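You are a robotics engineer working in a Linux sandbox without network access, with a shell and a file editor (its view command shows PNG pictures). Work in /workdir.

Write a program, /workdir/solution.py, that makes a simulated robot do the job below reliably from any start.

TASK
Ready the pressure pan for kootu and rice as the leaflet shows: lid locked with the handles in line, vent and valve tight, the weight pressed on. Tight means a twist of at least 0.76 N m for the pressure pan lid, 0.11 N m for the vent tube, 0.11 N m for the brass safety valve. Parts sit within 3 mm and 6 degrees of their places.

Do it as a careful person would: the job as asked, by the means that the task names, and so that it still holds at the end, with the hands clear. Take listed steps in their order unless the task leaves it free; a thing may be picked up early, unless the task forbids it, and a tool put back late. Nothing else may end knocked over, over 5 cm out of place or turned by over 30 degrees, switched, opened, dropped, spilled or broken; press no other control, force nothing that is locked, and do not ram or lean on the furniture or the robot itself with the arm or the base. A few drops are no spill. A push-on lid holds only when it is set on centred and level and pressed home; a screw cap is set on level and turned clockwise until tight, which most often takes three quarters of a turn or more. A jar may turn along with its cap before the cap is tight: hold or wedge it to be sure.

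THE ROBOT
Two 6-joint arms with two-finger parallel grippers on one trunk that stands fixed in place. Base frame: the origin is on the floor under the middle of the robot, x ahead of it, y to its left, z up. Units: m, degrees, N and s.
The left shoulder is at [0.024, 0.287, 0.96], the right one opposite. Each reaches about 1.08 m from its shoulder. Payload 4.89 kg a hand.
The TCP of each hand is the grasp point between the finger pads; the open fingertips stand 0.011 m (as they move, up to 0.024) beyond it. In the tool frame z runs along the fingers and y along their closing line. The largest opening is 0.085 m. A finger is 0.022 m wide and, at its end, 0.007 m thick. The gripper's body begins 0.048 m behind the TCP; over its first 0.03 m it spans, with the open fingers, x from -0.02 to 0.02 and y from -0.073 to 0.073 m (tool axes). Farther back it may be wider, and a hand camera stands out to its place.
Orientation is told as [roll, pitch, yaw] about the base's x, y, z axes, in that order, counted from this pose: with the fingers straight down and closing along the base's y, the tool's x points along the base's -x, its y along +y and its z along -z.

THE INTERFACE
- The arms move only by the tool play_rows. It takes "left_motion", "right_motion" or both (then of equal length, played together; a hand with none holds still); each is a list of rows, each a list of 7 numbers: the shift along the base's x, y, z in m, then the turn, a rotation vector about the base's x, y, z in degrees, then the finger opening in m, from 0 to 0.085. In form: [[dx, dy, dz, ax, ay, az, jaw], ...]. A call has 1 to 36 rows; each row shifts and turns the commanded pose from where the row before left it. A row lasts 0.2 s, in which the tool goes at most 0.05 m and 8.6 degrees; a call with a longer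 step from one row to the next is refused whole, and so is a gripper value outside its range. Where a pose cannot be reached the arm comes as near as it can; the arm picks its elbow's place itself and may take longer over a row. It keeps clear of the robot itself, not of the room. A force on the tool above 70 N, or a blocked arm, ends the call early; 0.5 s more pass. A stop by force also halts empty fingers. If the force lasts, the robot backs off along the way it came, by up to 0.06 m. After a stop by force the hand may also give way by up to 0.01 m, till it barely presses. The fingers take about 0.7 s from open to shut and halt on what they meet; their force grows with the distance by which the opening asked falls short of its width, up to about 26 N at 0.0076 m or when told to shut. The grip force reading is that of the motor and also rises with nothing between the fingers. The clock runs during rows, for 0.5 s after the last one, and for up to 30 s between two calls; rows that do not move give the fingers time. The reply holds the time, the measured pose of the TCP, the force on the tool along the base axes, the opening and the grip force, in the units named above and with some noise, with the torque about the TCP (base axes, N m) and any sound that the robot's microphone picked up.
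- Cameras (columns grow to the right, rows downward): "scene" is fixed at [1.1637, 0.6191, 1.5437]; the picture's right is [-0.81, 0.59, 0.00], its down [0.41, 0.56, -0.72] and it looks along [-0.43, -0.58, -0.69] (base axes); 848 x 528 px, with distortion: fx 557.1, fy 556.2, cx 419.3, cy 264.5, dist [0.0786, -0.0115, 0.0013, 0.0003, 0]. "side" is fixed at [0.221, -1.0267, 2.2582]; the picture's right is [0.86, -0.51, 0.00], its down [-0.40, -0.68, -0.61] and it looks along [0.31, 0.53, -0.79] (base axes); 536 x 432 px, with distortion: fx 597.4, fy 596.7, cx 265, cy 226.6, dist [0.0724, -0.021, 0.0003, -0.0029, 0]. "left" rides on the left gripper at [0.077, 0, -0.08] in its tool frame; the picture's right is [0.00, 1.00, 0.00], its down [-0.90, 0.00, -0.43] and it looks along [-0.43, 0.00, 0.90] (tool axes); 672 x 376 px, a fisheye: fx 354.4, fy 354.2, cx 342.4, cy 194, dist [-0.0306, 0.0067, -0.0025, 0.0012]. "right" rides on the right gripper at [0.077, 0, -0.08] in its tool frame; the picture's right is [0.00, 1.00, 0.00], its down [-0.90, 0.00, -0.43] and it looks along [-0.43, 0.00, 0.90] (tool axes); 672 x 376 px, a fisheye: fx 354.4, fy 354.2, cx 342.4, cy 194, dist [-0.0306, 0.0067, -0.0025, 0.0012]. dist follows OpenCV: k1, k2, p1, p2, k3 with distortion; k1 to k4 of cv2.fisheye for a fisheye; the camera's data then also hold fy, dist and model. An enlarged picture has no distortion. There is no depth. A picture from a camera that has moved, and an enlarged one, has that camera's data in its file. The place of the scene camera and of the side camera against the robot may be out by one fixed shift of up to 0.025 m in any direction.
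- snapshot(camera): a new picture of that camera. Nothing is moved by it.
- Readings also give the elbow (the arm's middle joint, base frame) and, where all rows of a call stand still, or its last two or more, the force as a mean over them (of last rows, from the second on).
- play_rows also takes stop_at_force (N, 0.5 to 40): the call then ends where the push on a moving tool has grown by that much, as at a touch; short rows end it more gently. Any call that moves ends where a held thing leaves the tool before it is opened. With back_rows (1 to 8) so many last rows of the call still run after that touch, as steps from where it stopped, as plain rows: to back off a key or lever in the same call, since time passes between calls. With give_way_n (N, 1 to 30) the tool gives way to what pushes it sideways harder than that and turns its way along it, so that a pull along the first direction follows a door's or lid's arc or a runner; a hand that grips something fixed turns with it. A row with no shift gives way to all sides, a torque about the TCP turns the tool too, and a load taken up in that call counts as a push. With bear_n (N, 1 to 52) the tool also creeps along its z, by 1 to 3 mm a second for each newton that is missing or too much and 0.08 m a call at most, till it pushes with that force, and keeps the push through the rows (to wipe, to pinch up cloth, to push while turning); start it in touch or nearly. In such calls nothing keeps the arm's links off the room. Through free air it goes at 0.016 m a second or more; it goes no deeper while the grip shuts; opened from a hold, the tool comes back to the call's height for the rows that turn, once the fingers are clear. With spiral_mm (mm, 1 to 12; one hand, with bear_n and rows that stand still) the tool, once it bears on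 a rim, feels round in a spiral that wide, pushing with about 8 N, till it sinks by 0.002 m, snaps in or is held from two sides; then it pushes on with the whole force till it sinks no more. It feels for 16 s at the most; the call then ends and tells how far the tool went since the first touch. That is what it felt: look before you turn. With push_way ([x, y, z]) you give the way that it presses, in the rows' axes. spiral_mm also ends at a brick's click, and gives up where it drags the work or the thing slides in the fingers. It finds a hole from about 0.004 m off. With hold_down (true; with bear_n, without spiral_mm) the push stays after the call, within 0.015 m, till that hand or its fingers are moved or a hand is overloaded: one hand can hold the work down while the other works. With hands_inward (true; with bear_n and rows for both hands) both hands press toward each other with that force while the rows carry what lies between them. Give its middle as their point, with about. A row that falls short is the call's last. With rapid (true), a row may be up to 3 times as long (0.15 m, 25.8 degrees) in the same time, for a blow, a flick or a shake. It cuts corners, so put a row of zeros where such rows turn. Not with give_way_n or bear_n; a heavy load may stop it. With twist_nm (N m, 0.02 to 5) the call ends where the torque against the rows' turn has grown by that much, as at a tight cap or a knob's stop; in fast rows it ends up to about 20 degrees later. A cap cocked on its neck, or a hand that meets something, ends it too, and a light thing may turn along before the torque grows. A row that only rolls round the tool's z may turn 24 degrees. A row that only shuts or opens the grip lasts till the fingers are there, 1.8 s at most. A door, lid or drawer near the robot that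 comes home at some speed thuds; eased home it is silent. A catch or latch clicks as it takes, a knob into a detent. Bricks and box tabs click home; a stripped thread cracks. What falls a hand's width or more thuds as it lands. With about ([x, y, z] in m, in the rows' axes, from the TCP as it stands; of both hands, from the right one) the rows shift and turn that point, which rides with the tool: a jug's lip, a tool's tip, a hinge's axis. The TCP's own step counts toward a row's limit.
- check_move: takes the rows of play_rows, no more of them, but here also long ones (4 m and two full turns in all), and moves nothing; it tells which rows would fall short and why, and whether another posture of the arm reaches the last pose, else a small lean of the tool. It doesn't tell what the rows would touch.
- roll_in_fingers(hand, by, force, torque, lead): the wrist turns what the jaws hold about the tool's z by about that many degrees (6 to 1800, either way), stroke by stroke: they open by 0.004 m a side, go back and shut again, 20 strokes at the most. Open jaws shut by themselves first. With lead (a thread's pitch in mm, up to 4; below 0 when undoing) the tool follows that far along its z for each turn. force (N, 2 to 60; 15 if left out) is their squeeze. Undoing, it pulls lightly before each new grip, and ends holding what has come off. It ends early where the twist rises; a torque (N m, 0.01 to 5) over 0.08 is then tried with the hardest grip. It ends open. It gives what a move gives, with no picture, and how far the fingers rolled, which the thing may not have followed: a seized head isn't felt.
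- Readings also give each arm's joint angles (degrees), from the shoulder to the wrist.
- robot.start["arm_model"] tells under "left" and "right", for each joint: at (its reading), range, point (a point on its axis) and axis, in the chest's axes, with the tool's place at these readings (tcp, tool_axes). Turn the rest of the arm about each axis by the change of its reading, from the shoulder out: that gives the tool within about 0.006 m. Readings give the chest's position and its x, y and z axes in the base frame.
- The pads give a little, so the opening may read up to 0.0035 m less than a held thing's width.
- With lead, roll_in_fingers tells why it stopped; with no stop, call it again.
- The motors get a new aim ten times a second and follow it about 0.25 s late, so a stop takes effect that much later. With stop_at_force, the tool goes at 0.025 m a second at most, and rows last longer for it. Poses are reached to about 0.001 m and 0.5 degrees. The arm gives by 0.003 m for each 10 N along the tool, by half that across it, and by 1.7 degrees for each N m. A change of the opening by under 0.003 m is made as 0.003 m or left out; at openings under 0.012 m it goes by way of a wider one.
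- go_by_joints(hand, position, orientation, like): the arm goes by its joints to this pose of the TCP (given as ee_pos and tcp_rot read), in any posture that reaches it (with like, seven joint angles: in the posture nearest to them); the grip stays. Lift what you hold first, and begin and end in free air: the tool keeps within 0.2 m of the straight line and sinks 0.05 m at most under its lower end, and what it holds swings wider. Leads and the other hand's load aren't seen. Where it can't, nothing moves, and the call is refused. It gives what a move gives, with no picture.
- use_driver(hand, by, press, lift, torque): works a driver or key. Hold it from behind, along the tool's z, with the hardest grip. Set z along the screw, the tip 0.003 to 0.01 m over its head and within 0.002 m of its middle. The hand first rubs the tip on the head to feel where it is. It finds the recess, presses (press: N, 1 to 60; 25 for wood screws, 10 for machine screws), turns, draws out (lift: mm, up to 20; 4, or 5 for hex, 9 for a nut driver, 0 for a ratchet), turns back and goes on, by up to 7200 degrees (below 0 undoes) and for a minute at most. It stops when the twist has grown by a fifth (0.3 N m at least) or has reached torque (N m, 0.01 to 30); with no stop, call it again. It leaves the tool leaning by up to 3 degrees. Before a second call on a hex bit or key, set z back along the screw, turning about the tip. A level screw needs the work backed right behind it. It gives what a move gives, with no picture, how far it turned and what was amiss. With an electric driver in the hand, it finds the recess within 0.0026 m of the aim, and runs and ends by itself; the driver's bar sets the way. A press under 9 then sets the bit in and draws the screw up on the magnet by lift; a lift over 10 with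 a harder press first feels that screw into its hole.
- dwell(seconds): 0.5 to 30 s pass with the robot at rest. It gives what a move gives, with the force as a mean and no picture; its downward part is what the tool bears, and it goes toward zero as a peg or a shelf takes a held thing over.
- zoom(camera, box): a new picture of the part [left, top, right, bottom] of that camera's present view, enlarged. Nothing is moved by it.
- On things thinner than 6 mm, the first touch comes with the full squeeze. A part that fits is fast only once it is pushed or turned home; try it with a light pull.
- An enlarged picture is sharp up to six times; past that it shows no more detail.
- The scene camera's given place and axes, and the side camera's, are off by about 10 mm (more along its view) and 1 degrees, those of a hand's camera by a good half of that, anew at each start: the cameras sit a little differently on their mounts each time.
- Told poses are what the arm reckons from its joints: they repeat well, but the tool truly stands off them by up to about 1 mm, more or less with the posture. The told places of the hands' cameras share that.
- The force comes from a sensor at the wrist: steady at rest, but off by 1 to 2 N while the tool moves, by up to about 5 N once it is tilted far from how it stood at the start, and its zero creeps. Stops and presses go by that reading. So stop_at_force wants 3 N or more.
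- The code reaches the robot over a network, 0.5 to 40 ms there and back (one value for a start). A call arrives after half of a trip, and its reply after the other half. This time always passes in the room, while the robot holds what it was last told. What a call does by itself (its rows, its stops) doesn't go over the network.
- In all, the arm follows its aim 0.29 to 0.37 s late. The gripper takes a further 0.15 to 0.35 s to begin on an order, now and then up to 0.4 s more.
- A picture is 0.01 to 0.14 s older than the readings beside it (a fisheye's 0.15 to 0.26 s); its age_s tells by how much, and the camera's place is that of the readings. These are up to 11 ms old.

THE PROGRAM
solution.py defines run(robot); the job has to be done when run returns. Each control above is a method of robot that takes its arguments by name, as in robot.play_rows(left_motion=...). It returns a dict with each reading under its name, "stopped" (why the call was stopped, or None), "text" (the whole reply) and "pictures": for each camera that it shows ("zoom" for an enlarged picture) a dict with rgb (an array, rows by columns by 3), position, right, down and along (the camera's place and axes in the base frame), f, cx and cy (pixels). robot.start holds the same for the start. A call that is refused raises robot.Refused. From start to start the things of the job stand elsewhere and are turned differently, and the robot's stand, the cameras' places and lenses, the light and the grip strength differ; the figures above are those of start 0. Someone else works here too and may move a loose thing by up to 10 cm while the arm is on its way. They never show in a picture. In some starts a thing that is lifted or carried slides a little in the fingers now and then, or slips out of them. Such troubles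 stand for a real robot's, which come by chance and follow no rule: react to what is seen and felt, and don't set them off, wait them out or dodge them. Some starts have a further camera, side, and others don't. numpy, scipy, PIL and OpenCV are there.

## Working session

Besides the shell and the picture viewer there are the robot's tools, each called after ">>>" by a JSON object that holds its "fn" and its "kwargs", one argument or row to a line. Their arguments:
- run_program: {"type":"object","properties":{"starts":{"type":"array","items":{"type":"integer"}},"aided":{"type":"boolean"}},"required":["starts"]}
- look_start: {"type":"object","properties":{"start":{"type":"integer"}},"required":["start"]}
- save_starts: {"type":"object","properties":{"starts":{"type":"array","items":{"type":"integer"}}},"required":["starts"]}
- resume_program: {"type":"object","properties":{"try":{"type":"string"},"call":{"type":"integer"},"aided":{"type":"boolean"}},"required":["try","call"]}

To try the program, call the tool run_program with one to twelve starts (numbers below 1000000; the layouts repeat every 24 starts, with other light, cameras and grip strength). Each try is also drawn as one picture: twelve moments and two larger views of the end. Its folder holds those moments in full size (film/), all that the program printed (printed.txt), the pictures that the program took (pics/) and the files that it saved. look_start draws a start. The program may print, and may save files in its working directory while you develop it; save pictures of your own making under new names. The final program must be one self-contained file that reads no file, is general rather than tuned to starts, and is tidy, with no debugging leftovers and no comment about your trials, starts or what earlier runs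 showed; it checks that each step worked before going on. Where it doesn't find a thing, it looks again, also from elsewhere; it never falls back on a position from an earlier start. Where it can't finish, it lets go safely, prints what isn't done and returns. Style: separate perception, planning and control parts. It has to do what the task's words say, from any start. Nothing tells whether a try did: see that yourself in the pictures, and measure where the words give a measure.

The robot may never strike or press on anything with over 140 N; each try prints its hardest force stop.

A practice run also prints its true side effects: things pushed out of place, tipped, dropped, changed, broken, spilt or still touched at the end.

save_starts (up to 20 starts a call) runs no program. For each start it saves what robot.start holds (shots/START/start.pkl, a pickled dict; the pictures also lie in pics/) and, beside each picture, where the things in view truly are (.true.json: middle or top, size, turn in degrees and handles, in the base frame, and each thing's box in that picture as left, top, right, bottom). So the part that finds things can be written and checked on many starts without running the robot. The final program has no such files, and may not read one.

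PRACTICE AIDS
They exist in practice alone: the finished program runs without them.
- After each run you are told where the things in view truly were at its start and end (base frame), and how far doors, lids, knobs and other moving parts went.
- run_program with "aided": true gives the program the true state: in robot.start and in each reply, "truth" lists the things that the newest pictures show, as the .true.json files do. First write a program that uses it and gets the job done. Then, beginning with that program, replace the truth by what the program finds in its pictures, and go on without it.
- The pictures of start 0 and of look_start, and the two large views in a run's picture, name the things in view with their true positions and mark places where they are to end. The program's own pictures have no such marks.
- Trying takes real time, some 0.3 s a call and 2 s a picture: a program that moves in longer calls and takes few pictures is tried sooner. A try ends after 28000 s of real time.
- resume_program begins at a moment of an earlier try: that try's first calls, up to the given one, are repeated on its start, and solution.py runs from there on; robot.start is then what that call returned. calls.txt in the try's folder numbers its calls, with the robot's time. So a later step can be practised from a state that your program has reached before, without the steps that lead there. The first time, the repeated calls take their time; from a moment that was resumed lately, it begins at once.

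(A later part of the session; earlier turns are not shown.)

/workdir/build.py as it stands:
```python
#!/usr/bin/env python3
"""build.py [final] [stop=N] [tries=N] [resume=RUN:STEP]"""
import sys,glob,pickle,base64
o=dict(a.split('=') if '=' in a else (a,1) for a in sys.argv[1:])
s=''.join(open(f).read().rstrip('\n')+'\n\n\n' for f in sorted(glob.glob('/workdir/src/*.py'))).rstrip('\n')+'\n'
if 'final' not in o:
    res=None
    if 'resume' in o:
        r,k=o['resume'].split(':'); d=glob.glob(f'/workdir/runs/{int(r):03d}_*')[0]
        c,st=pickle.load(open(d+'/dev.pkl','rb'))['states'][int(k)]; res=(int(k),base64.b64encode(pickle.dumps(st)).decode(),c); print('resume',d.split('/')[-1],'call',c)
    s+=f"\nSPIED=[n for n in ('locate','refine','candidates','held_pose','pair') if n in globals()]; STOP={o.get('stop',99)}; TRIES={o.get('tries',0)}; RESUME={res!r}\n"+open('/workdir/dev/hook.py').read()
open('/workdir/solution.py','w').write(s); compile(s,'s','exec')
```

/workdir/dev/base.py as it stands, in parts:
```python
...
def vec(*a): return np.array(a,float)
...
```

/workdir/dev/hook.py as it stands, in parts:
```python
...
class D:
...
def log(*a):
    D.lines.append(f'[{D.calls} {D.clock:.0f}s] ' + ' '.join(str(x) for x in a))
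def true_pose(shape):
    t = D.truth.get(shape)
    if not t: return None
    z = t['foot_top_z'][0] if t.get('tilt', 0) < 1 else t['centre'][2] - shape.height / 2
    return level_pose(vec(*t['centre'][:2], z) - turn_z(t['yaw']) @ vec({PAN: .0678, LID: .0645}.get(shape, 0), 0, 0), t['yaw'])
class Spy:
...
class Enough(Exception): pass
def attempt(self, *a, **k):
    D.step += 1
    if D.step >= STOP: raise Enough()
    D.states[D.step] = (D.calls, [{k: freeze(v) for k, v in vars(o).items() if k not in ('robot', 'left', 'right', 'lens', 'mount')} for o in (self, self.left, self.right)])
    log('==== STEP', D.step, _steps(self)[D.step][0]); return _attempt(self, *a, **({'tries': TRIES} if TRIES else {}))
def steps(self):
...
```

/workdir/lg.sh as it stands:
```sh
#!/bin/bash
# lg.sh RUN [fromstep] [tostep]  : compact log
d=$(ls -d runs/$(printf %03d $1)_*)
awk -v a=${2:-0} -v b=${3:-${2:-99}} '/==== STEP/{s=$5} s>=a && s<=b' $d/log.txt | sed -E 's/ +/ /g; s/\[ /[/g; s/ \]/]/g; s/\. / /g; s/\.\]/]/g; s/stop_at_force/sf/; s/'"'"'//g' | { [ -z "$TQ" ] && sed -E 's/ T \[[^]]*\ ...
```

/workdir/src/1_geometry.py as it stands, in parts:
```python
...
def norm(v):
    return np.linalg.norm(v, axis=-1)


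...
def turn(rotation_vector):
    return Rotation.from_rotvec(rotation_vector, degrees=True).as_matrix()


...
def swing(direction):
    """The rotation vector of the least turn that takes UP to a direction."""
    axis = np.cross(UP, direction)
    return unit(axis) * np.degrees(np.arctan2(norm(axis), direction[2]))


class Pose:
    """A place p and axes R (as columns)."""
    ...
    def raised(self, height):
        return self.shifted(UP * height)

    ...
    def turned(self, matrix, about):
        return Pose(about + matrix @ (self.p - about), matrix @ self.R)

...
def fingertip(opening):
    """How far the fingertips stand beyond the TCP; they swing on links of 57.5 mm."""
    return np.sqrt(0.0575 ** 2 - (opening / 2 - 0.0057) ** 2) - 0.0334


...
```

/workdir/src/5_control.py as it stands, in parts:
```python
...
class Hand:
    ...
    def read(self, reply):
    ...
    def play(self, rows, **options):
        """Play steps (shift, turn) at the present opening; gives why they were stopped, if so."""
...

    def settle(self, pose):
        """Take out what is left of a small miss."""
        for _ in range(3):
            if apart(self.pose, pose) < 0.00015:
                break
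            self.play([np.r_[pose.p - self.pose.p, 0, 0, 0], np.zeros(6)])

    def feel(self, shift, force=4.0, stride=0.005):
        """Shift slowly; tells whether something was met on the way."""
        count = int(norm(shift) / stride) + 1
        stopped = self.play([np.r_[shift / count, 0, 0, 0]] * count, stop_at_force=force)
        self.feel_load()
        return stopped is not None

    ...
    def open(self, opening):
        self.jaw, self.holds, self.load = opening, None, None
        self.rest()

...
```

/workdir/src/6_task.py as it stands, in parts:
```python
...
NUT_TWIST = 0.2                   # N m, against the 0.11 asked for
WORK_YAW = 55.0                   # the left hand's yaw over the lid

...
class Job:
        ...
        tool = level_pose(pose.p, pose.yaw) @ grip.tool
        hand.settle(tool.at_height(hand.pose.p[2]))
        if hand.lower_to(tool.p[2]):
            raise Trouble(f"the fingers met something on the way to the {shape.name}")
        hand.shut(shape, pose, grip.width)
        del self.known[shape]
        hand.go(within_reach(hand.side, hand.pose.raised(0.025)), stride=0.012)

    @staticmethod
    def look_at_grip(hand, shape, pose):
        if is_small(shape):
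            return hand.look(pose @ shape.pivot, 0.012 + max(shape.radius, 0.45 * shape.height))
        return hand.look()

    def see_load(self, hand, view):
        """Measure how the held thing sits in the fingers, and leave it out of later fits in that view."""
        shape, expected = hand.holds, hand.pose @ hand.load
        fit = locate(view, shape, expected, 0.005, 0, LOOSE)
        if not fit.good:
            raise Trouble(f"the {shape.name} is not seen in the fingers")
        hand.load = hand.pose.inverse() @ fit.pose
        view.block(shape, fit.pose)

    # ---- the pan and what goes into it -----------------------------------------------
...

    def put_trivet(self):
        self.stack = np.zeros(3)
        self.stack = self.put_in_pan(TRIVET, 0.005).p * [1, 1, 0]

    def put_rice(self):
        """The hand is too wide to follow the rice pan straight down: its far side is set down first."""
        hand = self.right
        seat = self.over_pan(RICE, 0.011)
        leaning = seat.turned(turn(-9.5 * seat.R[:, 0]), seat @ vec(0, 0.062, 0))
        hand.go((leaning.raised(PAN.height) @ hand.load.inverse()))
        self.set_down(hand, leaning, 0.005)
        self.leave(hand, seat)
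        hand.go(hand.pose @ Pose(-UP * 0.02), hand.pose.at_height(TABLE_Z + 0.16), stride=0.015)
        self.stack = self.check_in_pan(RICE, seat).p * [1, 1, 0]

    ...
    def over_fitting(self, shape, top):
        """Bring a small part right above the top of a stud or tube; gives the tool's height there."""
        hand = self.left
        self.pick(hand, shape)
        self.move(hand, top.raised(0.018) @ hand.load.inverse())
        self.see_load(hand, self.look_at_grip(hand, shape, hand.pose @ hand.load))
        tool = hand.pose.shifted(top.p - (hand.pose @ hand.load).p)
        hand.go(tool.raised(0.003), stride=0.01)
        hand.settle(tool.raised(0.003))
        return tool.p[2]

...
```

>>> {"fn": "run_program", "kwargs": {
  "starts": [4],
  "aided": true
}}

```text
start 4: the program ran to its end; ended at 58 s after 48 calls; force stops 0; side effects: none; picture: runs/012_start4/film.png
truly, at the start (base frame, m): pressure pan middle [0.808, -0.113, 0.796], turned 180.0 degrees; lifting trivet middle [0.726, -0.324, 0.794], turned -91.0 degrees; rice pan middle [0.713, -0.522, 0.766], turned -91.0 degrees; cabbage pan middle [0.899, -0.344, 0.766], turned -91.0 degrees; flat pan cover middle [0.886, -0.524, 0.755], turned -91.0 degrees; red washer middle [0.69, 0.351, 0.754], turned -90.0 degrees; black washer middle [0.69, 0.211, 0.754], turned -90.0 degrees; pressure pan lid middle [0.85, 0.211, 0.769], turned -90.0 degrees; vent tube middle [0.69, 0.281, 0.765], turned -90.0 degrees; brass safety valve middle [0.69, 0.141, 0.752], turned -90.0 degrees; small whistle weight middle [0.689, 0.071, 0.767], turned -90.0 degrees; teal tray middle [0.8, 0.21, 0.748], turned -90.0 degrees
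truly, at the end (base frame, m): pressure pan middle [0.808, -0.113, 0.796], turned 180.0 degrees; lifting trivet middle [0.726, -0.324, 0.794], turned -91.0 degrees; rice pan middle [0.713, -0.522, 0.766], turned -91.0 degrees; cabbage pan middle [0.899, -0.344, 0.766], turned -91.0 degrees; flat pan cover middle [0.886, -0.524, 0.755], turned -91.0 degrees; red washer middle [0.69, 0.351, 0.754], turned -90.0 degrees; black washer middle [0.69, 0.211, 0.754], turned -90.0 degrees; pressure pan lid middle [0.85, 0.211, 0.769], turned -90.0 degrees; vent tube middle [0.69, 0.281, 0.765], turned -90.0 degrees; brass safety valve middle [0.69, 0.141, 0.752], turned -90.0 degrees; small whistle weight middle [0.689, 0.071, 0.767], turned -90.0 degrees; leaflet middle [1.11, -0.106, 0.873], turned -92.0 degrees; teal tray middle [0.8, 0.21, 0.748], turned -90.0 degrees; teal tray middle [0.803, -0.423, 0.746], turned -91.0 degrees
0.0, 0.0, 3.0], [0.0, -0.3, -3.0]] 2 cmd [  2.7   0.6 -12. ] miss [-0.7 -0.2 -0.4] [0.1, 0.0, 55.0]
[[0.0, 0.0, 3.0], [0.0, -0.3, -3.0]] 2 cmd [  2.7   0.3 -12. ] miss [-0.7  0.1 -0.5] [0.1, 0.0, 55.0]
[[0.0, 0.0, 1.0], [0.0, 0.0, 1.0], [0.0, 0.0, 1.0]] 4 cmd [ 2.7  0.3 -8. ] miss [-0.7 -0.  -0.4] [0.1, 0.0, 55.0]
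[[0.0, 0.0, 1.0], [0.0, 0.0, 1.0], [0.0, 0.0, 1.0]] 4 cmd [ 2.7  0.3 -4. ] miss [-0.8 -0.  -0.2] [0.1, 0.0, 55.0]
[[0.0, 0.0, 1.0], [0.0, 0.0, 1.0], [0.0, 0.0, 1.0]] 4 cmd [2.7 0.3 0. ] miss [-0.7 -0.  -0.2] [0.1, 0.0, 55.0]
[[0.0, 0.0, -1.0], [0.0, 0.0, -1.0], [0.0, 0.0, -1.0]] 4 cmd [ 2.7  0.3 -4. ] miss [-0.7  0.1 -0.6] [0.1, 0.0, 55.0]
[[0.0, 0.0, -1.0], [0.0, 0.0, -1.0], [0.0, 0.0, -1.0]] 4 cmd [ 2.7  0.3 -8. ] miss [-0.7 -0.   0.3] [0.1, 0.0, 55.0]
[[0.0, 0.0, -1.0], [0.0, 0.0, -1.0], [0.0, 0.0, -1.0]] 4 cmd [  2.7   0.3 -12. ] miss [-0.6 -0.  -0.2] [0.1, 0.0, 55.0]
[[-30.0, 0.0, 0.0]] 1 cmd [-27.3   0.3 -12. ] miss [-1.   0.2 -0.7] [0.1, 0.0, 55.0]
[[0.0, 0.0, -3.0]] 1 cmd [-27.3   0.3 -15. ] miss [-0.9  0.3  0.1] [0.1, 0.0, 55.0]
[[30.0, 0.0, 0.0]] 1 cmd [  2.7   0.3 -15. ] miss [-0.6  0.1 -0. ] [0.1, 0.0, 55.0]
[[0.0, 0.0, -3.0]] 1 cmd [  2.7   0.3 -18. ] miss [-0.4  0.4 -0.3] [0.1, 0.0, 55.0]
[[0.0, 30.0, 0.0]] 1 cmd [  2.7  30.3 -18. ] miss [-0.4  0.  -0.1] [0.1, 0.0, 55.0]
[[0.0, 0.0, 3.0]] 1 cmd [  2.7  30.3 -15. ] miss [-0.3 -0.1 -0.3] [0.1, 0.0, 55.0]
[[0.0, -30.0, 0.0]] 1 cmd [  2.7   0.3 -15. ] miss [-1.  -0.1 -0.1] [0.1, 0.0, 55.0]
[[0.0, 0.0, -3.0]] 1 cmd [  2.7   0.3 -18. ] miss [-0.9  0.3 -0.4] [0.1, 0.0, 55.0]
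[[0.0, 0.0, 30.0]] 1 cmd [ 2.7  0.3 12. ] miss [-0.6 -0.1 -0.4] [0.1, 0.0, 55.0]
[[0.0, 0.0, -3.0]] 1 cmd [2.7 0.3 9. ] miss [-0.6  0.1 -0.8] [0.1, 0.0, 55.0]
[[0.0, 0.0, 0.0]] 1 cmd [2.7 0.3 9. ] miss [-0.6  0.1 -0.8] [0.1, 0.0, 55.0]
[[1.0, 0.0, 0.0]] 1 cmd [3.7 0.3 9. ] miss [-0.9  0.4 -0.9] [0.1, 0.0, 55.0]
[[1.0, 0.0, 0.0]] 1 cmd [4.7 0.3 9. ] miss [-0.7 -0.  -0.1] [0.1, 0.0, 55.0]
[[1.0, 0.0, 0.0]] 1 cmd [5.7 0.3 9. ] miss [-0.8  0.3 -0.3] [0.1, 0.0, 55.0]
[[-1.0, 0.0, 0.0]] 1 cmd [4.7 0.3 9. ] miss [-0.4 -0.1 -0.2] [0.1, 0.0, 55.0]
[[-1.0, 0.0, 0.0]] 1 cmd [3.7 0.3 9. ] miss [-1.1  0.4 -0.2] [0.1, 0.0, 55.0]
[[-1.0, 0.0, 0.0]] 1 cmd [2.7 0.3 9. ] miss [-1.   0.1 -0.1] [0.1, 0.0, 55.0]
[[0.0, 2.0, 0.0]] 1 cmd [2.7 2.3 9. ] miss [-0.8  0.6  0. ] [0.1, 0.0, 55.0]
[[0.0, 2.0, 0.0]] 1 cmd [2.7 4.3 9. ] miss [-0.4  0.3 -0.4] [0.1, 0.0, 55.0]
[[0.0, 2.0, 0.0]] 1 cmd [2.7 6.3 9. ] miss [-0.8 -0.1 -0.3] [0.1, 0.0, 55.0]
```

```bash
cd /workdir && head -26 runs/012*/printed.txt
```

```text
[[0.3, 0.0, 0.0]] 1 cmd [0.3 0.  0. ] miss [-0.4  0.  -0.2] [0.1, 0.0, 55.0]
[[0.3, 0.0, 0.0]] 1 cmd [0.6 0.  0. ] miss [-0.7  0.  -0.2] [0.1, 0.0, 55.0]
[[0.3, 0.0, 0.0]] 1 cmd [0.9 0.  0. ] miss [-1.   0.  -0.2] [0.1, 0.0, 55.0]
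[[0.3, 0.0, 0.0]] 1 cmd [1.2 0.  0. ] miss [-0.4  0.3 -0.2] [0.1, 0.0, 55.0]
[[0.3, 0.0, 0.0]] 1 cmd [1.5 0.  0. ] miss [-0.7  0.3 -0.2] [0.1, 0.0, 55.0]
[[0.3, 0.0, 0.0]] 1 cmd [1.8 0.  0. ] miss [-1.   0.2 -0.2] [0.1, 0.0, 55.0]
[[0.0, 0.3, 0.0]] 1 cmd [1.8 0.3 0. ] miss [-1.  -0.1 -0.2] [0.1, 0.0, 55.0]
[[0.0, 0.3, 0.0]] 1 cmd [1.8 0.6 0. ] miss [-0.1  0.1 -0.4] [0.1, 0.0, 55.0]
[[0.0, 0.3, 0.0]] 1 cmd [1.8 0.9 0. ] miss [-0.1 -0.2 -0.2] [0.1, 0.0, 55.0]
[[0.0, 0.3, 0.0]] 1 cmd [1.8 1.2 0. ] miss [-0.4  0.5  0. ] [0.1, 0.0, 55.0]
[[0.0, 0.0, -3.0]] 1 cmd [ 1.8  1.2 -3. ] miss [-0.3  0.3 -0.1] [0.1, 0.0, 55.0]
[[0.0, 0.0, -3.0]] 1 cmd [ 1.8  1.2 -6. ] miss [-0.3  0.4 -0. ] [0.1, 0.0, 55.0]
[[0.0, 0.0, -3.0]] 1 cmd [ 1.8  1.2 -9. ] miss [-0.4  0.4 -0.1] [0.1, 0.0, 55.0]
[[0.0, 0.0, -3.0]] 1 cmd [  1.8   1.2 -12. ] miss [-0.5  0.4 -0.2] [0.1, 0.0, 55.0]
[[0.0, 0.0, 3.0], [0.3, 0.0, -3.0]] 2 cmd [  2.1   1.2 -12. ] miss [-0.7  0.4 -0.3] [0.1, 0.0, 55.0]
[[0.0, 0.0, 3.0], [0.3, 0.0, -3.0]] 2 cmd [  2.4   1.2 -12. ] miss [-0.9  0.3 -0.3] [0.1, 0.0, 55.0]
[[0.0, 0.0, 3.0], [0.3, 0.0, -3.0]] 2 cmd [  2.7   1.2 -12. ] miss [-0.2  0.8 -0.5] [0.1, 0.0, 55.0]
[[0.0, 0.0, 3.0], [0.0, -0.3, -3.0]] 2 cmd [  2.7   0.9 -12. ] miss [-0.8 -0.5 -0.3] [0.1, 0.0, 55.0]
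[[0.0, 0.0, 3.0], [0.0, -0.3, -3.0]] 2 cmd [  2.7   0.6 -12. ] miss [-0.7 -0.2 -0.4] [0.1, 0.0, 55.0]
[[0.0, 0.0, 3.0], [0.0, -0.3, -3.0]] 2 cmd [  2.7   0.3 -12. ] miss [-0.7  0.1 -0.5] [0.1, 0.0, 55.0]
[[0.0, 0.0, 1.0], [0.0, 0.0, 1.0], [0.0, 0.0, 1.0]] 4 cmd [ 2.7  0.3 -8. ] miss [-0.7 -0.  -0.4] [0.1, 0.0, 55.0]
[[0.0, 0.0, 1.0], [0.0, 0.0, 1.0], [0.0, 0.0, 1.0]] 4 cmd [ 2.7  0.3 -4. ] miss [-0.8 -0.  -0.2] [0.1, 0.0, 55.0]
[[0.0, 0.0, 1.0], [0.0, 0.0, 1.0], [0.0, 0.0, 1.0]] 4 cmd [2.7 0.3 0. ] miss [-0.7 -0.  -0.2] [0.1, 0.0, 55.0]
[[0.0, 0.0, -1.0], [0.0, 0.0, -1.0], [0.0, 0.0, -1.0]] 4 cmd [ 2.7  0.3 -4. ] miss [-0.7  0.1 -0.6] [0.1, 0.0, 55.0]
[[0.0, 0.0, -1.0], [0.0, 0.0, -1.0], [0.0, 0.0, -1.0]] 4 cmd [ 2.7  0.3 -8. ] miss [-0.7 -0.   0.3] [0.1, 0.0, 55.0]
[[0.0, 0.0, -1.0], [0.0, 0.0, -1.0], [0.0, 0.0, -1.0]] 4 cmd [  2.7   0.3 -12. ] miss [-0.6 -0.  -0.2] [0.1, 0.0, 55.0]
```

```bash
cd /workdir && python3 - <<'E'
p='/workdir/src/5_control.py'; s=open(p).read()
a=s.index('    def settle'); b=s.index('    def feel(')
s=s[:a]+'''    def settle(self, pose, within=0.0004):
        """Take out a small level miss by swinging the wrist, whose steps are finer than the arm's."""
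        for _ in range(3):
            miss = (pose.p - self.pose.p) * [1, 1, 0]
            if norm(miss) < within:
                break
            lean = np.degrees(np.cross(self.pose.R[:, 2], miss) / 0.242) * (norm(miss) < 0.0012)
            self.play([np.r_[miss, lean], np.zeros(6)])

'''+s[b:]
open(p,'w').write(s)
p='/workdir/src/6_task.py'; s=open(p).read()
s=s.replace("hand.settle(tool.raised(0.003))","hand.settle(tool.raised(0.003), 0.00017)")
s=s.replace('''        leaning = seat.turned(turn(-9.5 * seat.R[:, 0]), seat @ vec(0, 0.062, 0))
''','''        self.take_out_sag(hand)
        leaning = seat.turned(turn(-RICE_LEAN * seat.R[:, 0]), seat @ vec(0, 0.062, 0))
''')
s=s.replace('''    def put_trivet(self):''','''    @staticmethod
    def take_out_sag(hand):
        """Reckon with the load as it will sit in the fingers once it rests on something."""
        level = Pose([0, 0, 0], FINGERS_DOWN)
        load = level @ hand.load
        hand.load = level @ load.turned(turn(-swing(load.R[:, 2])), -UP * (fingertip(hand.width) - 0.006))

    def put_trivet(self):''')
s=s.replace("WORK_YAW = 55.0 ","RICE_LEAN = 11.0\nWORK_YAW = 55.0 ")
open(p,'w').write(s)
p='/workdir/dev/hook.py'; s=open(p).read()
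s=s.replace("    if D.step >= STOP: raise Enough()\n","").replace("    log('==== STEP'","    if D.step >= STOP: raise Enough()\n    log('==== STEP'").replace("PAN: .0678","PAN: .0666")
open(p,'w').write(s)
E
./build.py resume=11:3 tries=2
```

```text
resume 011_start4 call 50
```

>>> {"fn": "resume_program", "kwargs": {
  "try": "011_start4",
  "call": 50,
  "aided": true
}}

```text
start 4: the program ran to its end; ended at 392 s after 130 calls; force stops 0; side effects: small cooker is still touched; picture: runs/013_start4/film.png
truly, at the start (base frame, m): pressure pan middle [0.808, -0.113, 0.796], turned 180.0 degrees; lifting trivet middle [0.726, -0.324, 0.794], turned -91.0 degrees; rice pan middle [0.713, -0.522, 0.766], turned -91.0 degrees; cabbage pan middle [0.899, -0.344, 0.766], turned -91.0 degrees; flat pan cover middle [0.886, -0.524, 0.755], turned -91.0 degrees; red washer middle [0.69, 0.351, 0.754], turned -90.0 degrees; black washer middle [0.69, 0.211, 0.754], turned -90.0 degrees; pressure pan lid middle [0.85, 0.211, 0.769], turned -90.0 degrees; vent tube middle [0.69, 0.281, 0.765], turned -90.0 degrees; brass safety valve middle [0.69, 0.141, 0.752], turned -90.0 degrees; small whistle weight middle [0.689, 0.071, 0.767], turned -90.0 degrees; teal tray middle [0.8, 0.21, 0.748], turned -90.0 degrees
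truly, at the end (base frame, m): pressure pan middle [0.669, -0.083, 0.796], turned 178.0 degrees; lifting trivet middle [0.735, -0.082, 0.795], turned 178.0 degrees; rice pan middle [0.736, -0.079, 0.774], turned -94.0 degrees; cabbage pan middle [0.736, -0.078, 0.813], turned -94.0 degrees; flat pan cover middle [0.737, -0.078, 0.841], turned -93.0 degrees; red washer middle [0.69, 0.351, 0.754], turned -90.0 degrees; black washer middle [0.69, 0.211, 0.754], turned -90.0 degrees; pressure pan lid middle [0.674, -0.106, 0.87], turned -161.0 degrees; vent tube middle [0.69, 0.281, 0.765], turned -90.0 degrees; brass safety valve middle [0.69, 0.141, 0.752], turned -90.0 degrees; small whistle weight middle [0.689, 0.071, 0.767], turned -90.0 degrees; teal tray middle [0.8, 0.21, 0.748], turned -90.0 degrees; leaflet middle [1.11, -0.106, 0.873], turned -92.0 degrees
8@150: Trouble: the left hand did not get there (out of reach).
8@178: Trouble: the pressure pan was not found.
8@180: Stopped, since the pressure pan was not found. Not done: the lid set on; the lid locked; the red washer on its | calls 180 pics 40 549s
```

```bash
cd /workdir; ./lg.sh 13 3 | tail -12 | cut -c1-220; ./lg.sh 13 6 99 | grep -v 'go<move' | cut -c1-220
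```

```text
[62 133s] R go<put_rice [734.5 -133.7 939] [-11.2 -0.1 -1.5] w4.0 F [0.2 0 -3] => RICE[736 -79 868] y-92 t13
[63 134s] R go<set_down [735.1 -135.2 939.4] [-11 0.1 -1.5] w4.0 F [0.1 0.5 -3] => RICE[736 -80 869] y-92 t13
[64 135s] R settle<set_down [734.4 -133.4 939.3] [-11.1 0.1 -1.5] w4.0 F [-0.1 0.8 -4] => RICE[736 -79 868] y-92 t13
[65 136s] R settle<set_down [735.8 -134.5 939.1] [-11.1 0.1 -1.5] w4.0 F [-0.2 0.9 -3.4] => RICE[737 -79 868] y-92 t13
[66 137s] R settle<set_down [734.5 -134.1 939.2] [-10.9 0.3 -2.1] w4.0 F [0.3 0.4 -2.9] => RICE[736 -79 868] y-93 t13
[67 142s] R lower_to<set_down {sf: 5} [734.2 -133.7 834.3] [-10.7 0.3 -2.1] w4.0 F [0.2 -0.6 -2.2] => RICE[736 -78 764] y-93 t12
[68 144s] R lower_to<set_down {sf: 4} [734.4 -133.7 827] [-10.1 0.3 -2] w4.0 F [0.6 0.9 -1.7] {stopped: touch} => TRIVET[735 -82 745] y179 t0 RICE[736 -76 761] y-93 t9
[69 146s] R open<leave [734.7 -134 826.2] [-10.9 0.3 -2] w12.8 F [0.4 0.6 -0.1] => TRIVET[735 -82 745] y178 t0 RICE[736 -79 752] y-93 t0
[70 148s] R go<put_rice [734.4 -134.1 899.9] [-10.9 0.3 -2] w12.8 F [0.5 0.7 0.3] 
[71 151s] R go<move [717.5 -85.3 1021] [-0.2 0 0.1] w84.8 F [0.6 -0.1 0.2] 
[72 151s] #4 locate PAN 006_zoom [735 -85.6 741.6] y178.2 t0.1 e0.91 c0.49 dg [-0.1 0.2 0.3] err [-0.5 -0.5 1.6] -0.8 0.5s
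[72 151s] #5 locate RICE 006_zoom [736.1 -79.2 752.1] y-1.6 t0.5 e0.77 c0.91 dg [1.1 6.7 -0.2] err [0.1 -0.2 0.1] 0.0 0.1s
[107 215s] ==== STEP 6 the left hands camera checked
[110 222s] #18 candidates LID 015_left [851.4 273.1 742.9] y-90.6 t0.0 e0.43 c0.75 dg [0 0 0] err [1.4 -2.4 -1.1] -0.6 3.6s
[110 222s] #19 candidates LID 015_left [921.8 196 745.4] y-65.8 t0.0 e0.20 c0.48 dg [0 0 0] err [71.8 -79.5 1.4] 24.2 3.6s
[110 222s] #20 candidates RED_WASHER 015_left [691.9 349.7 745.2] y-0.0 t0.0 e0.98 c0.95 dg [0 0 0] err [1.9 -1.3 -7.8] -0.0 0.6s
[110 222s] #21 candidates RED_WASHER 015_left [674.8 353.3 752.8] y-0.0 t0.0 e0.08 c0.24 dg [0 0 0] err [-15.2 2.3 -0.2] -0.0 0.6s
[110 222s] #22 candidates VENT 015_left [688.4 280.6 745.8] y-8.1 t0.0 e0.37 c0.87 dg [0 0 0] err [-1.6 -0.4 1.8] 21.9 0.5s
[110 222s] #23 candidates VENT 015_left [969.7 178.2 744.2] y-1.9 t0.0 e0.15 c0.52 dg [0 0 0] err [279.7 -102.8 0.2] 28.1 0.5s
[110 222s] #24 candidates BLACK_WASHER 015_left [690.1 208.9 748.3] y-0.0 t0.0 e0.99 c0.95 dg [0 0 0] err [0.1 -2.1 -4.7] -0.0 0.5s
[110 222s] #25 candidates BLACK_WASHER 015_left [874.6 324.1 751.6] y0.0 t0.0 e0.44 c0.62 dg [0 0 0] err [184.6 113.1 -1.4] -0.0 0.5s
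[110 222s] #26 candidates VALVE 015_left [690.2 137.4 739.6] y-0.0 t0.0 e0.64 c0.74 dg [0 0 0] err [0.2 -3.6 -4.4] 0.0 0.4s
[110 222s] #27 candidates VALVE 015_left [685.9 10.6 744.8] y0.0 t0.0 e0.28 c0.37 dg [0 0 0] err [-4.1 -130.4 0.8] 0.0 0.4s
[110 222s] #28 candidates WEIGHT 015_left [690.5 66.3 736.4] y-0.0 t0.0 e0.77 c0.90 dg [0 0 0] err [1.5 -4.7 -7.6] -0.0 0.6s
[110 222s] #29 candidates WEIGHT 015_left [602.5 625.7 743.9] y0.0 t0.0 e0.27 c0.61 dg [0 0 0] err [-86.5 554.7 -0.1] 0.0 0.6s
[110 222s] #30 candidates PAN 015_left [796 23.1 742.5] y-88.5 t0.0 e0.21 c0.52 dg [0 0 0] err [60.5 108.3 2.5] 92.5 3.9s
[110 222s] #31 candidates PAN 015_left [790 313.2 739] y-91.9 t0.0 e0.19 c0.59 dg [0 0 0] err [54.4 398.4 -1] 89.1 3.9s
[112 235s] #32 locate RED_WASHER 016_zoom [688.3 350.1 749.1] y0.0 t0.0 e0.70 c0.95 dg [-3.6 0.4 -3.9] err [-1.7 -0.9 -3.9] 0.0 0.4s
[114 237s] #33 locate RED_WASHER 017_zoom [688.2 350 749.4] y0.0 t0.5 e0.81 c0.95 dg [-0.1 -0.1 0.3] err [-1.8 -1 -3.6] -0.0 0.4s
[116 241s] #34 locate RED_WASHER 018_zoom [690.9 348.3 749.3] y0.0 t0.1 e0.76 c0.95 dg [2.5 -1.8 0.2] err [0.9 -2.7 -3.7] 0.0 0.4s
[118 245s] #35 locate RED_WASHER 019_zoom [689.9 349.3 748.9] y0.0 t1.1 e0.81 c0.95 dg [1.5 -0.8 -0.1] err [-0.1 -1.7 -4.1] 0.0 0.3s
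[120 249s] #36 locate RED_WASHER 020_zoom [690.2 350.3 749] y0.0 t0.8 e0.84 c0.95 dg [1.9 0.1 -0.1] err [0.2 -0.7 -4] -0.0 0.5s
[122 253s] #37 locate RED_WASHER 021_zoom [689.5 350.6 749.9] y0.0 t1.1 e0.81 c0.95 dg [1.2 0.5 0.8] err [-0.5 -0.4 -3.1] 0.0 0.5s
[124 256s] #38 locate RED_WASHER 022_zoom [689.8 352.9 749.2] y-0.0 t0.0 e0.79 c0.95 dg [1.4 2.8 0.2] err [-0.2 1.9 -3.8] 0.0 0.4s
[124 256s] CAL [0.6 6.4 -2.1] [0.93, 0.01, -0.17] [690.5 350.7 753.3] misfit 0.18
[124 256s] ==== STEP 7 the pan held by its handle
[126 261s] #39 locate PAN 023_zoom [735.2 -85.5 741.5] y178.2 t0.1 e0.78 c0.86 dg [-0.1 -0.1 0.1] err [-0.4 -0.3 1.5] -0.8 0.6s
[128 268s] R lower_to<hold_pan {sf: 6} [506.6 -78.5 835.8] [1.1 -70 -2.8] w60.0 F [-1.2 1.9 0.1] 
[129 270s] R shut<hold_pan [506.5 -78.7 835.8] [1 -70 -2.7] w31.6 F [-1.1 2 0.2] => PAN[735.6 -86.3 740] y178 t0 RICE[736 -79 752] y-94 t0
[129 270s] ==== STEP 8 the lid set on
[131 275s] #40 locate PAN 024_zoom [734.9 -85.4 742] y178.0 t0.0 e0.69 c0.83 dg [-0.4 0.1 0.5] err [-0.7 0.9 2] -0.0 0.5s
[133 279s] #41 locate LID 025_zoom [849.8 274.7 743.5] y-89.6 t0.1 e0.60 c0.91 dg [-1.6 1.6 -0.5] err [-0.2 -0.8 -0.5] 0.4 0.6s
[135 282s] #42 refine LID 026_left [849.9 274.9 743.1] y-90.1 t0.2 e0.54 c0.95 dg [0.1 0.2 -0.4] err [-0.1 -0.6 -0.9] -0.1 0.1s
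[136 283s] L settle<pick [849.4 300.3 829.5] [0 0 0.3] w75.2 F [-0.1 -0.4 0.7] 
[137 284s] L settle<pick [850.1 300.9 829.4] [0 0 0.3] w75.2 F [-0.3 -0.2 -0.2] 
[138 285s] L settle<pick [850.6 300 829.7] [-0.4 -0.2 0.3] w75.2 F [0.2 -0.6 0.1] 
[139 287s] L lower_to<pick {sf: 4.0} [849.5 299.6 800.5] [-0.4 -0.1 0.3] w75.2 F [-0.2 -0.8 -0.4] 
[140 290s] L shut<pick [849.7 299.6 801.6] [-0.5 -0.2 0.3] w58.4 F [-0.7 -0.5 1.7] => LID[850 274.5 744] y-90 t0
[141 292s] L go<pick [850.1 300.1 825.1] [-0.1 -0.2 0.3] w58.4 F [0.1 0.1 -4.1] => LID[850 274.5 765] y-90 t0
[143 296s] #43 locate LID 027_left [734.1 -86.6 870.8] y-152.4 t1.5 e0.59 c0.70 dg [-1 -1.3 1.5] err [0.1 -0.9 1.8] -0.4 0.2s
[144 298s] L go<set_down [757.6 -73.6 928] [-0.4 1 -61.5] w58.4 F [0.2 -0.2 -4.4] => LID[735 -84.7 870] y-152 t1
[145 299s] L settle<set_down [757.4 -72.8 927.8] [-0.4 1 -61.5] w58.4 F [0 -1.1 -4.6] 
[146 301s] L lower_to<set_down {sf: 5} [757.8 -72.8 912.3] [0 1.1 -61.4] w58.4 F [0 0 -3.8] => LID[735 -84.7 854] y-152 t1
[147 303s] L lower_to<set_down {sf: 4} [758 -72.4 903.9] [-0.4 1.1 -61.4] w58.4 F [0.5 -0.3 -5.6] {stopped: touch} => PAN[735.6 -84.2 740] y179 t0 TRIVET[735 -81 745] y178 t0 RICE[736 -79 752] y-93 t0 COVER[737 -78 830] 
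[148 305s] L swivel<put_lid {bear_n: 10} [759.6 -76.2 903.4] [-0.2 1 -70.9] w58.4 F [-0.1 0.9 6] => PAN[735.6 -85.3 740] y178 t0 LID[736 -84 845] y-161 t0
[149 307s] L open<leave [759.6 -76.2 903.4] [-0.2 1 -70.9] w72.1 F [-0.8 -0.7 -0.8] => LID[735 -84 845] y-161 t0
[150 309s] L go<put_lid [759.3 -76.5 927.1] [-0.1 1.3 -71.3] w72.1 F [0.2 -0.4 -0.3] 
[150 309s] !!! Trouble: the left hand did not get there (out of reach).
[151 310s] L open<recover [759.3 -76.5 927.6] [-0.1 1.3 -71.3] w84.0 F [0.1 -0.3 -0.4] 
[152 312s] L go<recover [759 -76.7 967.3] [-0.1 1.3 -71.3] w84.0 F [-0.4 -0.7 0.1] 
[154 316s] #44 locate PAN 028_zoom [739.1 -88.5 742.3] y-175.3 t0.1 e0.19 c0.86 dg [4.3 -3.1 0.3] err [3.6 -3.2 2.3] 6.7 0.7s
[156 320s] #45 candidates RED_WASHER 029_left [690.5 350.2 748] y-0.0 t0.0 e0.98 c0.95 dg [0 0 0] err [0.5 -0.8 -5] -0.0 0.8s
[156 320s] #46 candidates RED_WASHER 029_left [673.1 346.8 753.7] y-0.0 t0.0 e0.10 c0.17 dg [0 0 0] err [-16.9 -4.2 0.7] -0.0 0.8s
[156 320s] #47 candidates VENT 029_left [687.7 280.5 748] y3.6 t0.0 e0.49 c0.88 dg [0 0 0] err [-2.3 -0.5 4] -26.4 0.6s
[156 320s] #48 candidates VENT 029_left [966.3 130.3 744.3] y-1.7 t0.0 e0.19 c0.42 dg [0 0 0] err [276.3 -150.7 0.3] 28.3 0.6s
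[156 320s] #49 candidates BLACK_WASHER 029_left [689.5 209 750.3] y-0.0 t0.0 e0.97 c0.95 dg [0 0 0] err [-0.5 -2 -2.7] -0.0 0.6s
[156 320s] #50 candidates BLACK_WASHER 029_left [699.4 3.1 752.7] y0.0 t0.0 e0.18 c0.26 dg [0 0 0] err [9.4 -207.9 -0.3] 0.0 0.6s
[156 320s] #51 candidates VALVE 029_left [689.9 137.3 741.5] y0.0 t0.0 e0.64 c0.73 dg [0 0 0] err [-0.1 -3.7 -2.5] 0.0 0.4s
[156 320s] #52 candidates VALVE 029_left [982.4 217.7 743.5] y-0.0 t0.0 e0.25 c0.31 dg [0 0 0] err [292.4 76.7 -0.5] -0.0 0.4s
[156 320s] #53 candidates WEIGHT 029_left [690 66.5 739.4] y-0.0 t0.0 e0.78 c0.87 dg [0 0 0] err [1 -4.5 -4.6] -0.0 0.5s
[156 320s] #54 candidates WEIGHT 029_left [658.7 628.9 744.5] y-0.0 t0.0 e0.20 c0.55 dg [0 0 0] err [-30.3 557.9 0.5] -0.0 0.5s
[156 320s] #55 candidates PAN 029_left [721.2 23.9 739] y-141.7 t0.0 e0.18 c0.75 dg [0 0 0] err [-14.3 109.3 -1] 40.3 3.7s
[156 320s] #56 candidates PAN 029_left [673 17.8 740.1] y-141.5 t0.0 e0.22 c0.44 dg [0 0 0] err [-62.5 103.2 0.1] 40.5 3.7s
[158 330s] #57 locate PAN 030_zoom [724.1 5.3 740] y-142.9 t0.0 e0.05 c0.51 dg [2.9 -18.6 -0] err [-11.5 90.7 -0] 39.1 0.5s
[160 334s] #58 candidates RED_WASHER 031_left [691.6 346.4 746.1] y0.0 t0.0 e0.97 c0.95 dg [0 0 0] err [1.6 -4.6 -6.9] -0.0 0.7s
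[160 334s] #59 candidates RED_WASHER 031_left [689.9 364.7 751.7] y0.0 t0.0 e0.32 c0.15 dg [0 0 0] err [-0.1 13.7 -1.3] 0.0 0.7s
[160 334s] #60 candidates VENT 031_left [688.5 282.6 748.3] y-1.2 t0.0 e0.62 c0.75 dg [0 0 0] err [-1.5 1.6 4.3] 28.8 0.6s
[160 334s] #61 candidates VENT 031_left [969.5 678.1 745] y-2.4 t0.0 e0.25 c0.35 dg [0 0 0] err [279.5 397.1 1] 27.6 0.6s
[160 334s] #62 candidates BLACK_WASHER 031_left [689.8 208.4 751] y0.0 t0.0 e0.77 c0.94 dg [0 0 0] err [-0.2 -2.6 -2] 0.0 0.4s
[160 334s] #63 candidates BLACK_WASHER 031_left [642.3 684.3 750.8] y-0.0 t0.0 e0.29 c0.38 dg [0 0 0] err [-47.7 473.3 -2.2] 0.0 0.4s
[160 334s] #64 candidates VALVE 031_left [688 145.6 742.2] y0.0 t0.0 e0.34 c0.70 dg [0 0 0] err [-2 4.6 -1.8] 0.0 0.4s
[160 334s] #65 candidates VALVE 031_left [984 309.7 743.7] y0.0 t0.0 e0.18 c0.32 dg [0 0 0] err [294 168.7 -0.3] 0.0 0.4s
[160 334s] #66 candidates WEIGHT 031_left [665 657.5 744.7] y0.0 t0.0 e0.15 c0.59 dg [0 0 0] err [-24 586.5 0.7] 0.0 0.6s
[160 334s] #67 candidates WEIGHT 031_left [635.9 652 743.6] y-0.0 t0.0 e0.24 c0.17 dg [0 0 0] err [-53.1 581 -0.4] -0.0 0.6s
[160 334s] #68 candidates PAN 031_left [799.3 523.4 741.4] y0.1 t0.0 e0.22 c0.49 dg [0 0 0] err [63.8 608.7 1.4] -177.9 5.3s
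[160 334s] #69 candidates PAN 031_left [799.8 777.4 740.3] y-6.7 t0.0 e0.19 c0.48 dg [0 0 0] err [64.2 862.8 0.3] 175.3 5.3s
[162 344s] #70 locate PAN 032_zoom [816.3 528.3 740] y-6.3 t0.0 e0.07 c0.06 dg [17 4.9 -0] err [80.8 613.6 -0] 175.7 0.5s
[164 347s] #71 candidates RED_WASHER 033_left [690 352.1 748.9] y0.0 t0.0 e0.98 c0.95 dg [0 0 0] err [0 1.1 -4.1] 0.0 0.7s
[164 347s] #72 candidates RED_WASHER 033_left [682.9 335.2 752.5] y0.0 t0.0 e0.18 c0.23 dg [0 0 0] err [-7.1 -15.8 -0.5] 0.0 0.7s
[164 347s] #73 candidates VENT 033_left [687.7 277.7 747.5] y1.7 t0.0 e0.55 c0.70 dg [0 0 0] err [-2.3 -3.3 3.5] -28.3 0.5s
[164 347s] #74 candidates VENT 033_left [968.5 91.8 742.9] y-0.3 t0.0 e0.22 c0.51 dg [0 0 0] err [278.5 -189.2 -1.1] 29.7 0.5s
[164 347s] #75 candidates BLACK_WASHER 033_left [689.8 210.5 748.7] y-0.0 t0.0 e0.99 c0.95 dg [0 0 0] err [-0.2 -0.5 -4.3] -0.0 0.5s
[164 347s] #76 candidates BLACK_WASHER 033_left [700.2 61.7 748.3] y-0.0 t0.0 e0.61 c0.47 dg [0 0 0] err [10.2 -149.3 -4.7] -0.0 0.5s
[164 347s] #77 candidates VALVE 033_left [689.5 139.9 742.5] y0.0 t0.0 e0.71 c0.82 dg [0 0 0] err [-0.5 -1.1 -1.5] 0.0 0.5s
[164 347s] #78 candidates VALVE 033_left [982.2 195.3 743] y-0.0 t0.0 e0.22 c0.32 dg [0 0 0] err [292.2 54.3 -1] -0.0 0.5s
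[164 347s] #79 candidates WEIGHT 033_left [689.9 68.7 738.8] y-0.0 t0.0 e0.63 c0.95 dg [0 0 0] err [0.9 -2.3 -5.2] 0.0 0.6s
[164 347s] #80 candidates WEIGHT 033_left [681.1 204.5 739.1] y0.0 t0.0 e0.53 c0.45 dg [0 0 0] err [-7.9 133.5 -4.9] -0.0 0.6s
[164 347s] #81 candidates PAN 033_left [752 -110.3 736.4] y169.9 t0.0 e0.37 c0.65 dg [0 0 0] err [16.4 -24.9 -3.6] -8.1 4.1s
[164 347s] #82 candidates PAN 033_left [720.8 -88.1 741.2] y171.2 t0.0 e0.18 c0.82 dg [0 0 0] err [-14.8 -2.8 1.2] -6.8 4.1s
[166 357s] #83 locate PAN 034_zoom [747.5 -100.1 739.9] y173.6 t0.0 e0.16 c0.79 dg [-4.6 10.1 -0.1] err [11.9 -14.8 -0.1] -4.4 0.7s
[168 359s] #84 locate PAN 035_zoom [739.2 -82 740.2] y178.2 t0.0 e0.22 c0.91 dg [18.4 6.1 0.2] err [3.7 3.3 0.2] 0.2 0.7s
[170 363s] #85 candidates RED_WASHER 036_left [693.5 350.4 746.1] y0.0 t0.0 e0.98 c0.95 dg [0 0 0] err [3.5 -0.6 -6.9] -0.0 0.7s
[170 363s] #86 candidates RED_WASHER 036_left [675.2 357.2 752.6] y-0.0 t0.0 e0.14 c0.23 dg [0 0 0] err [-14.8 6.2 -0.4] -0.0 0.7s
[170 363s] #87 candidates VENT 036_left [686 280.8 748.3] y2.2 t0.0 e0.51 c0.72 dg [0 0 0] err [-4 -0.2 4.3] -27.8 0.6s
[170 363s] #88 candidates VENT 036_left [568.6 475 743.9] y28.3 t0.0 e0.22 c0.44 dg [0 0 0] err [-121.4 194 -0.1] -1.7 0.6s
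[170 363s] #89 candidates BLACK_WASHER 036_left [690.5 209.2 749.7] y-0.0 t0.0 e0.95 c0.95 dg [0 0 0] err [0.5 -1.8 -3.3] -0.0 0.5s
[170 363s] #90 candidates BLACK_WASHER 036_left [710.4 11.3 753] y-0.0 t0.0 e0.14 c0.43 dg [0 0 0] err [20.4 -199.7 0] -0.0 0.5s
[170 363s] #91 candidates VALVE 036_left [690.7 136.4 742] y0.0 t0.0 e0.53 c0.56 dg [0 0 0] err [0.7 -4.6 -2] 0.0 0.4s
[170 363s] #92 candidates VALVE 036_left [680.5 8.5 744.5] y0.0 t0.0 e0.31 c0.41 dg [0 0 0] err [-9.5 -132.5 0.5] -0.0 0.4s
[170 363s] #93 candidates WEIGHT 036_left [689.9 69.4 742] y-0.0 t0.0 e0.71 c0.83 dg [0 0 0] err [0.9 -1.6 -2] 0.0 0.5s
[170 363s] #94 candidates WEIGHT 036_left [675 85.6 743.5] y0.0 t0.0 e0.22 c0.77 dg [0 0 0] err [-14 14.6 -0.5] 0.0 0.5s
[170 363s] #95 candidates PAN 036_left [674.4 53.1 742.1] y-119.6 t0.0 e0.24 c0.88 dg [0 0 0] err [-61.1 138.4 2.1] 62.4 4.3s
[170 363s] #96 candidates PAN 036_left [688.2 24.3 741] y-128.9 t0.0 e0.19 c0.78 dg [0 0 0] err [-47.4 109.6 1] 53.1 4.3s
[172 372s] #97 locate PAN 037_zoom [659.6 35.6 740] y-118.4 t0.0 e0.07 c0.60 dg [-14.8 -17.5 -0] err [-75.9 120.9 -0] 63.6 0.7s
[174 375s] #98 locate PAN 038_zoom [669.8 26.3 739.9] y-127.3 t0.0 e0.08 c0.47 dg [-18.4 2 -0.1] err [-65.7 111.6 -0.1] 54.7 0.6s
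[176 378s] #99 candidates RED_WASHER 039_left [689.1 349.9 750.8] y-0.0 t0.0 e0.98 c0.93 dg [0 0 0] err [-0.9 -1.1 -2.2] -0.0 0.8s
[176 378s] #100 candidates RED_WASHER 039_left [691.8 365.4 753.2] y-0.0 t0.0 e0.15 c0.23 dg [0 0 0] err [1.8 14.4 0.2] -0.0 0.8s
[176 378s] #101 candidates VENT 039_left [689.1 280 744.5] y-6.7 t0.0 e0.64 c0.88 dg [0 0 0] err [-0.9 -1 0.5] 23.3 0.6s
[176 378s] #102 candidates VENT 039_left [848.4 12.4 743.6] y4.1 t0.0 e0.14 c0.47 dg [0 0 0] err [158.4 -268.6 -0.4] -25.9 0.6s
[176 378s] #103 candidates BLACK_WASHER 039_left [689.1 208.5 749.8] y0.0 t0.0 e0.84 c0.94 dg [0 0 0] err [-0.9 -2.5 -3.2] -0.0 0.5s
[176 378s] #104 candidates BLACK_WASHER 039_left [683.1 22.3 752.8] y-0.0 t0.0 e0.10 c0.51 dg [0 0 0] err [-6.9 -188.7 -0.2] -0.0 0.5s
[176 378s] #105 candidates VALVE 039_left [689.4 139.3 744.7] y-0.0 t0.0 e0.79 c0.62 dg [0 0 0] err [-0.6 -1.7 0.7] 0.0 0.4s
[176 378s] #106 candidates VALVE 039_left [1134.5 162.7 743.8] y-0.0 t0.0 e0.14 c0.35 dg [0 0 0] err [444.5 21.7 -0.2] -0.0 0.4s
[176 378s] #107 candidates WEIGHT 039_left [688.5 63.3 737.4] y-0.0 t0.0 e0.68 c0.83 dg [0 0 0] err [-0.5 -7.7 -6.6] 0.0 0.5s
[176 378s] #108 candidates WEIGHT 039_left [691.2 216.9 746.1] y0.0 t0.0 e0.51 c0.54 dg [0 0 0] err [2.2 145.9 2.1] 0.0 0.5s
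[176 378s] #109 candidates PAN 039_left [853.3 35.3 740.4] y-6.3 t0.0 e0.21 c0.72 dg [0 0 0] err [117.7 120.6 0.4] 175.7 4.9s
[176 378s] #110 candidates PAN 039_left [983.6 282.9 738.5] y-26.6 t0.0 e0.23 c0.40 dg [0 0 0] err [248 368.2 -1.5] 155.4 4.9s
[178 389s] #111 locate PAN 040_zoom [854.8 50.5 740] y-2.4 t0.0 e0.07 c0.11 dg [1.5 15.2 -0] err [119.2 135.8 -0] 179.6 0.6s
[178 389s] !!! Trouble: the pressure pan was not found.
[179 391s] L open<recover [828.4 38.4 1018.4] [0 0 0.1] w84.0 F [0.1 0.2 0] 
[180 392s] L go<recover [819.2 43.4 1058] [0 0 0.1] w84.0 F [0.2 -0.3 -0] 
[180 392s] !!! Stopped, since the pressure pan was not found Not done: the lid set on; the lid locked; the red washer on its stud; the vent tube tight; the black washer on its stud; the safety valve tight; the weight pre
```

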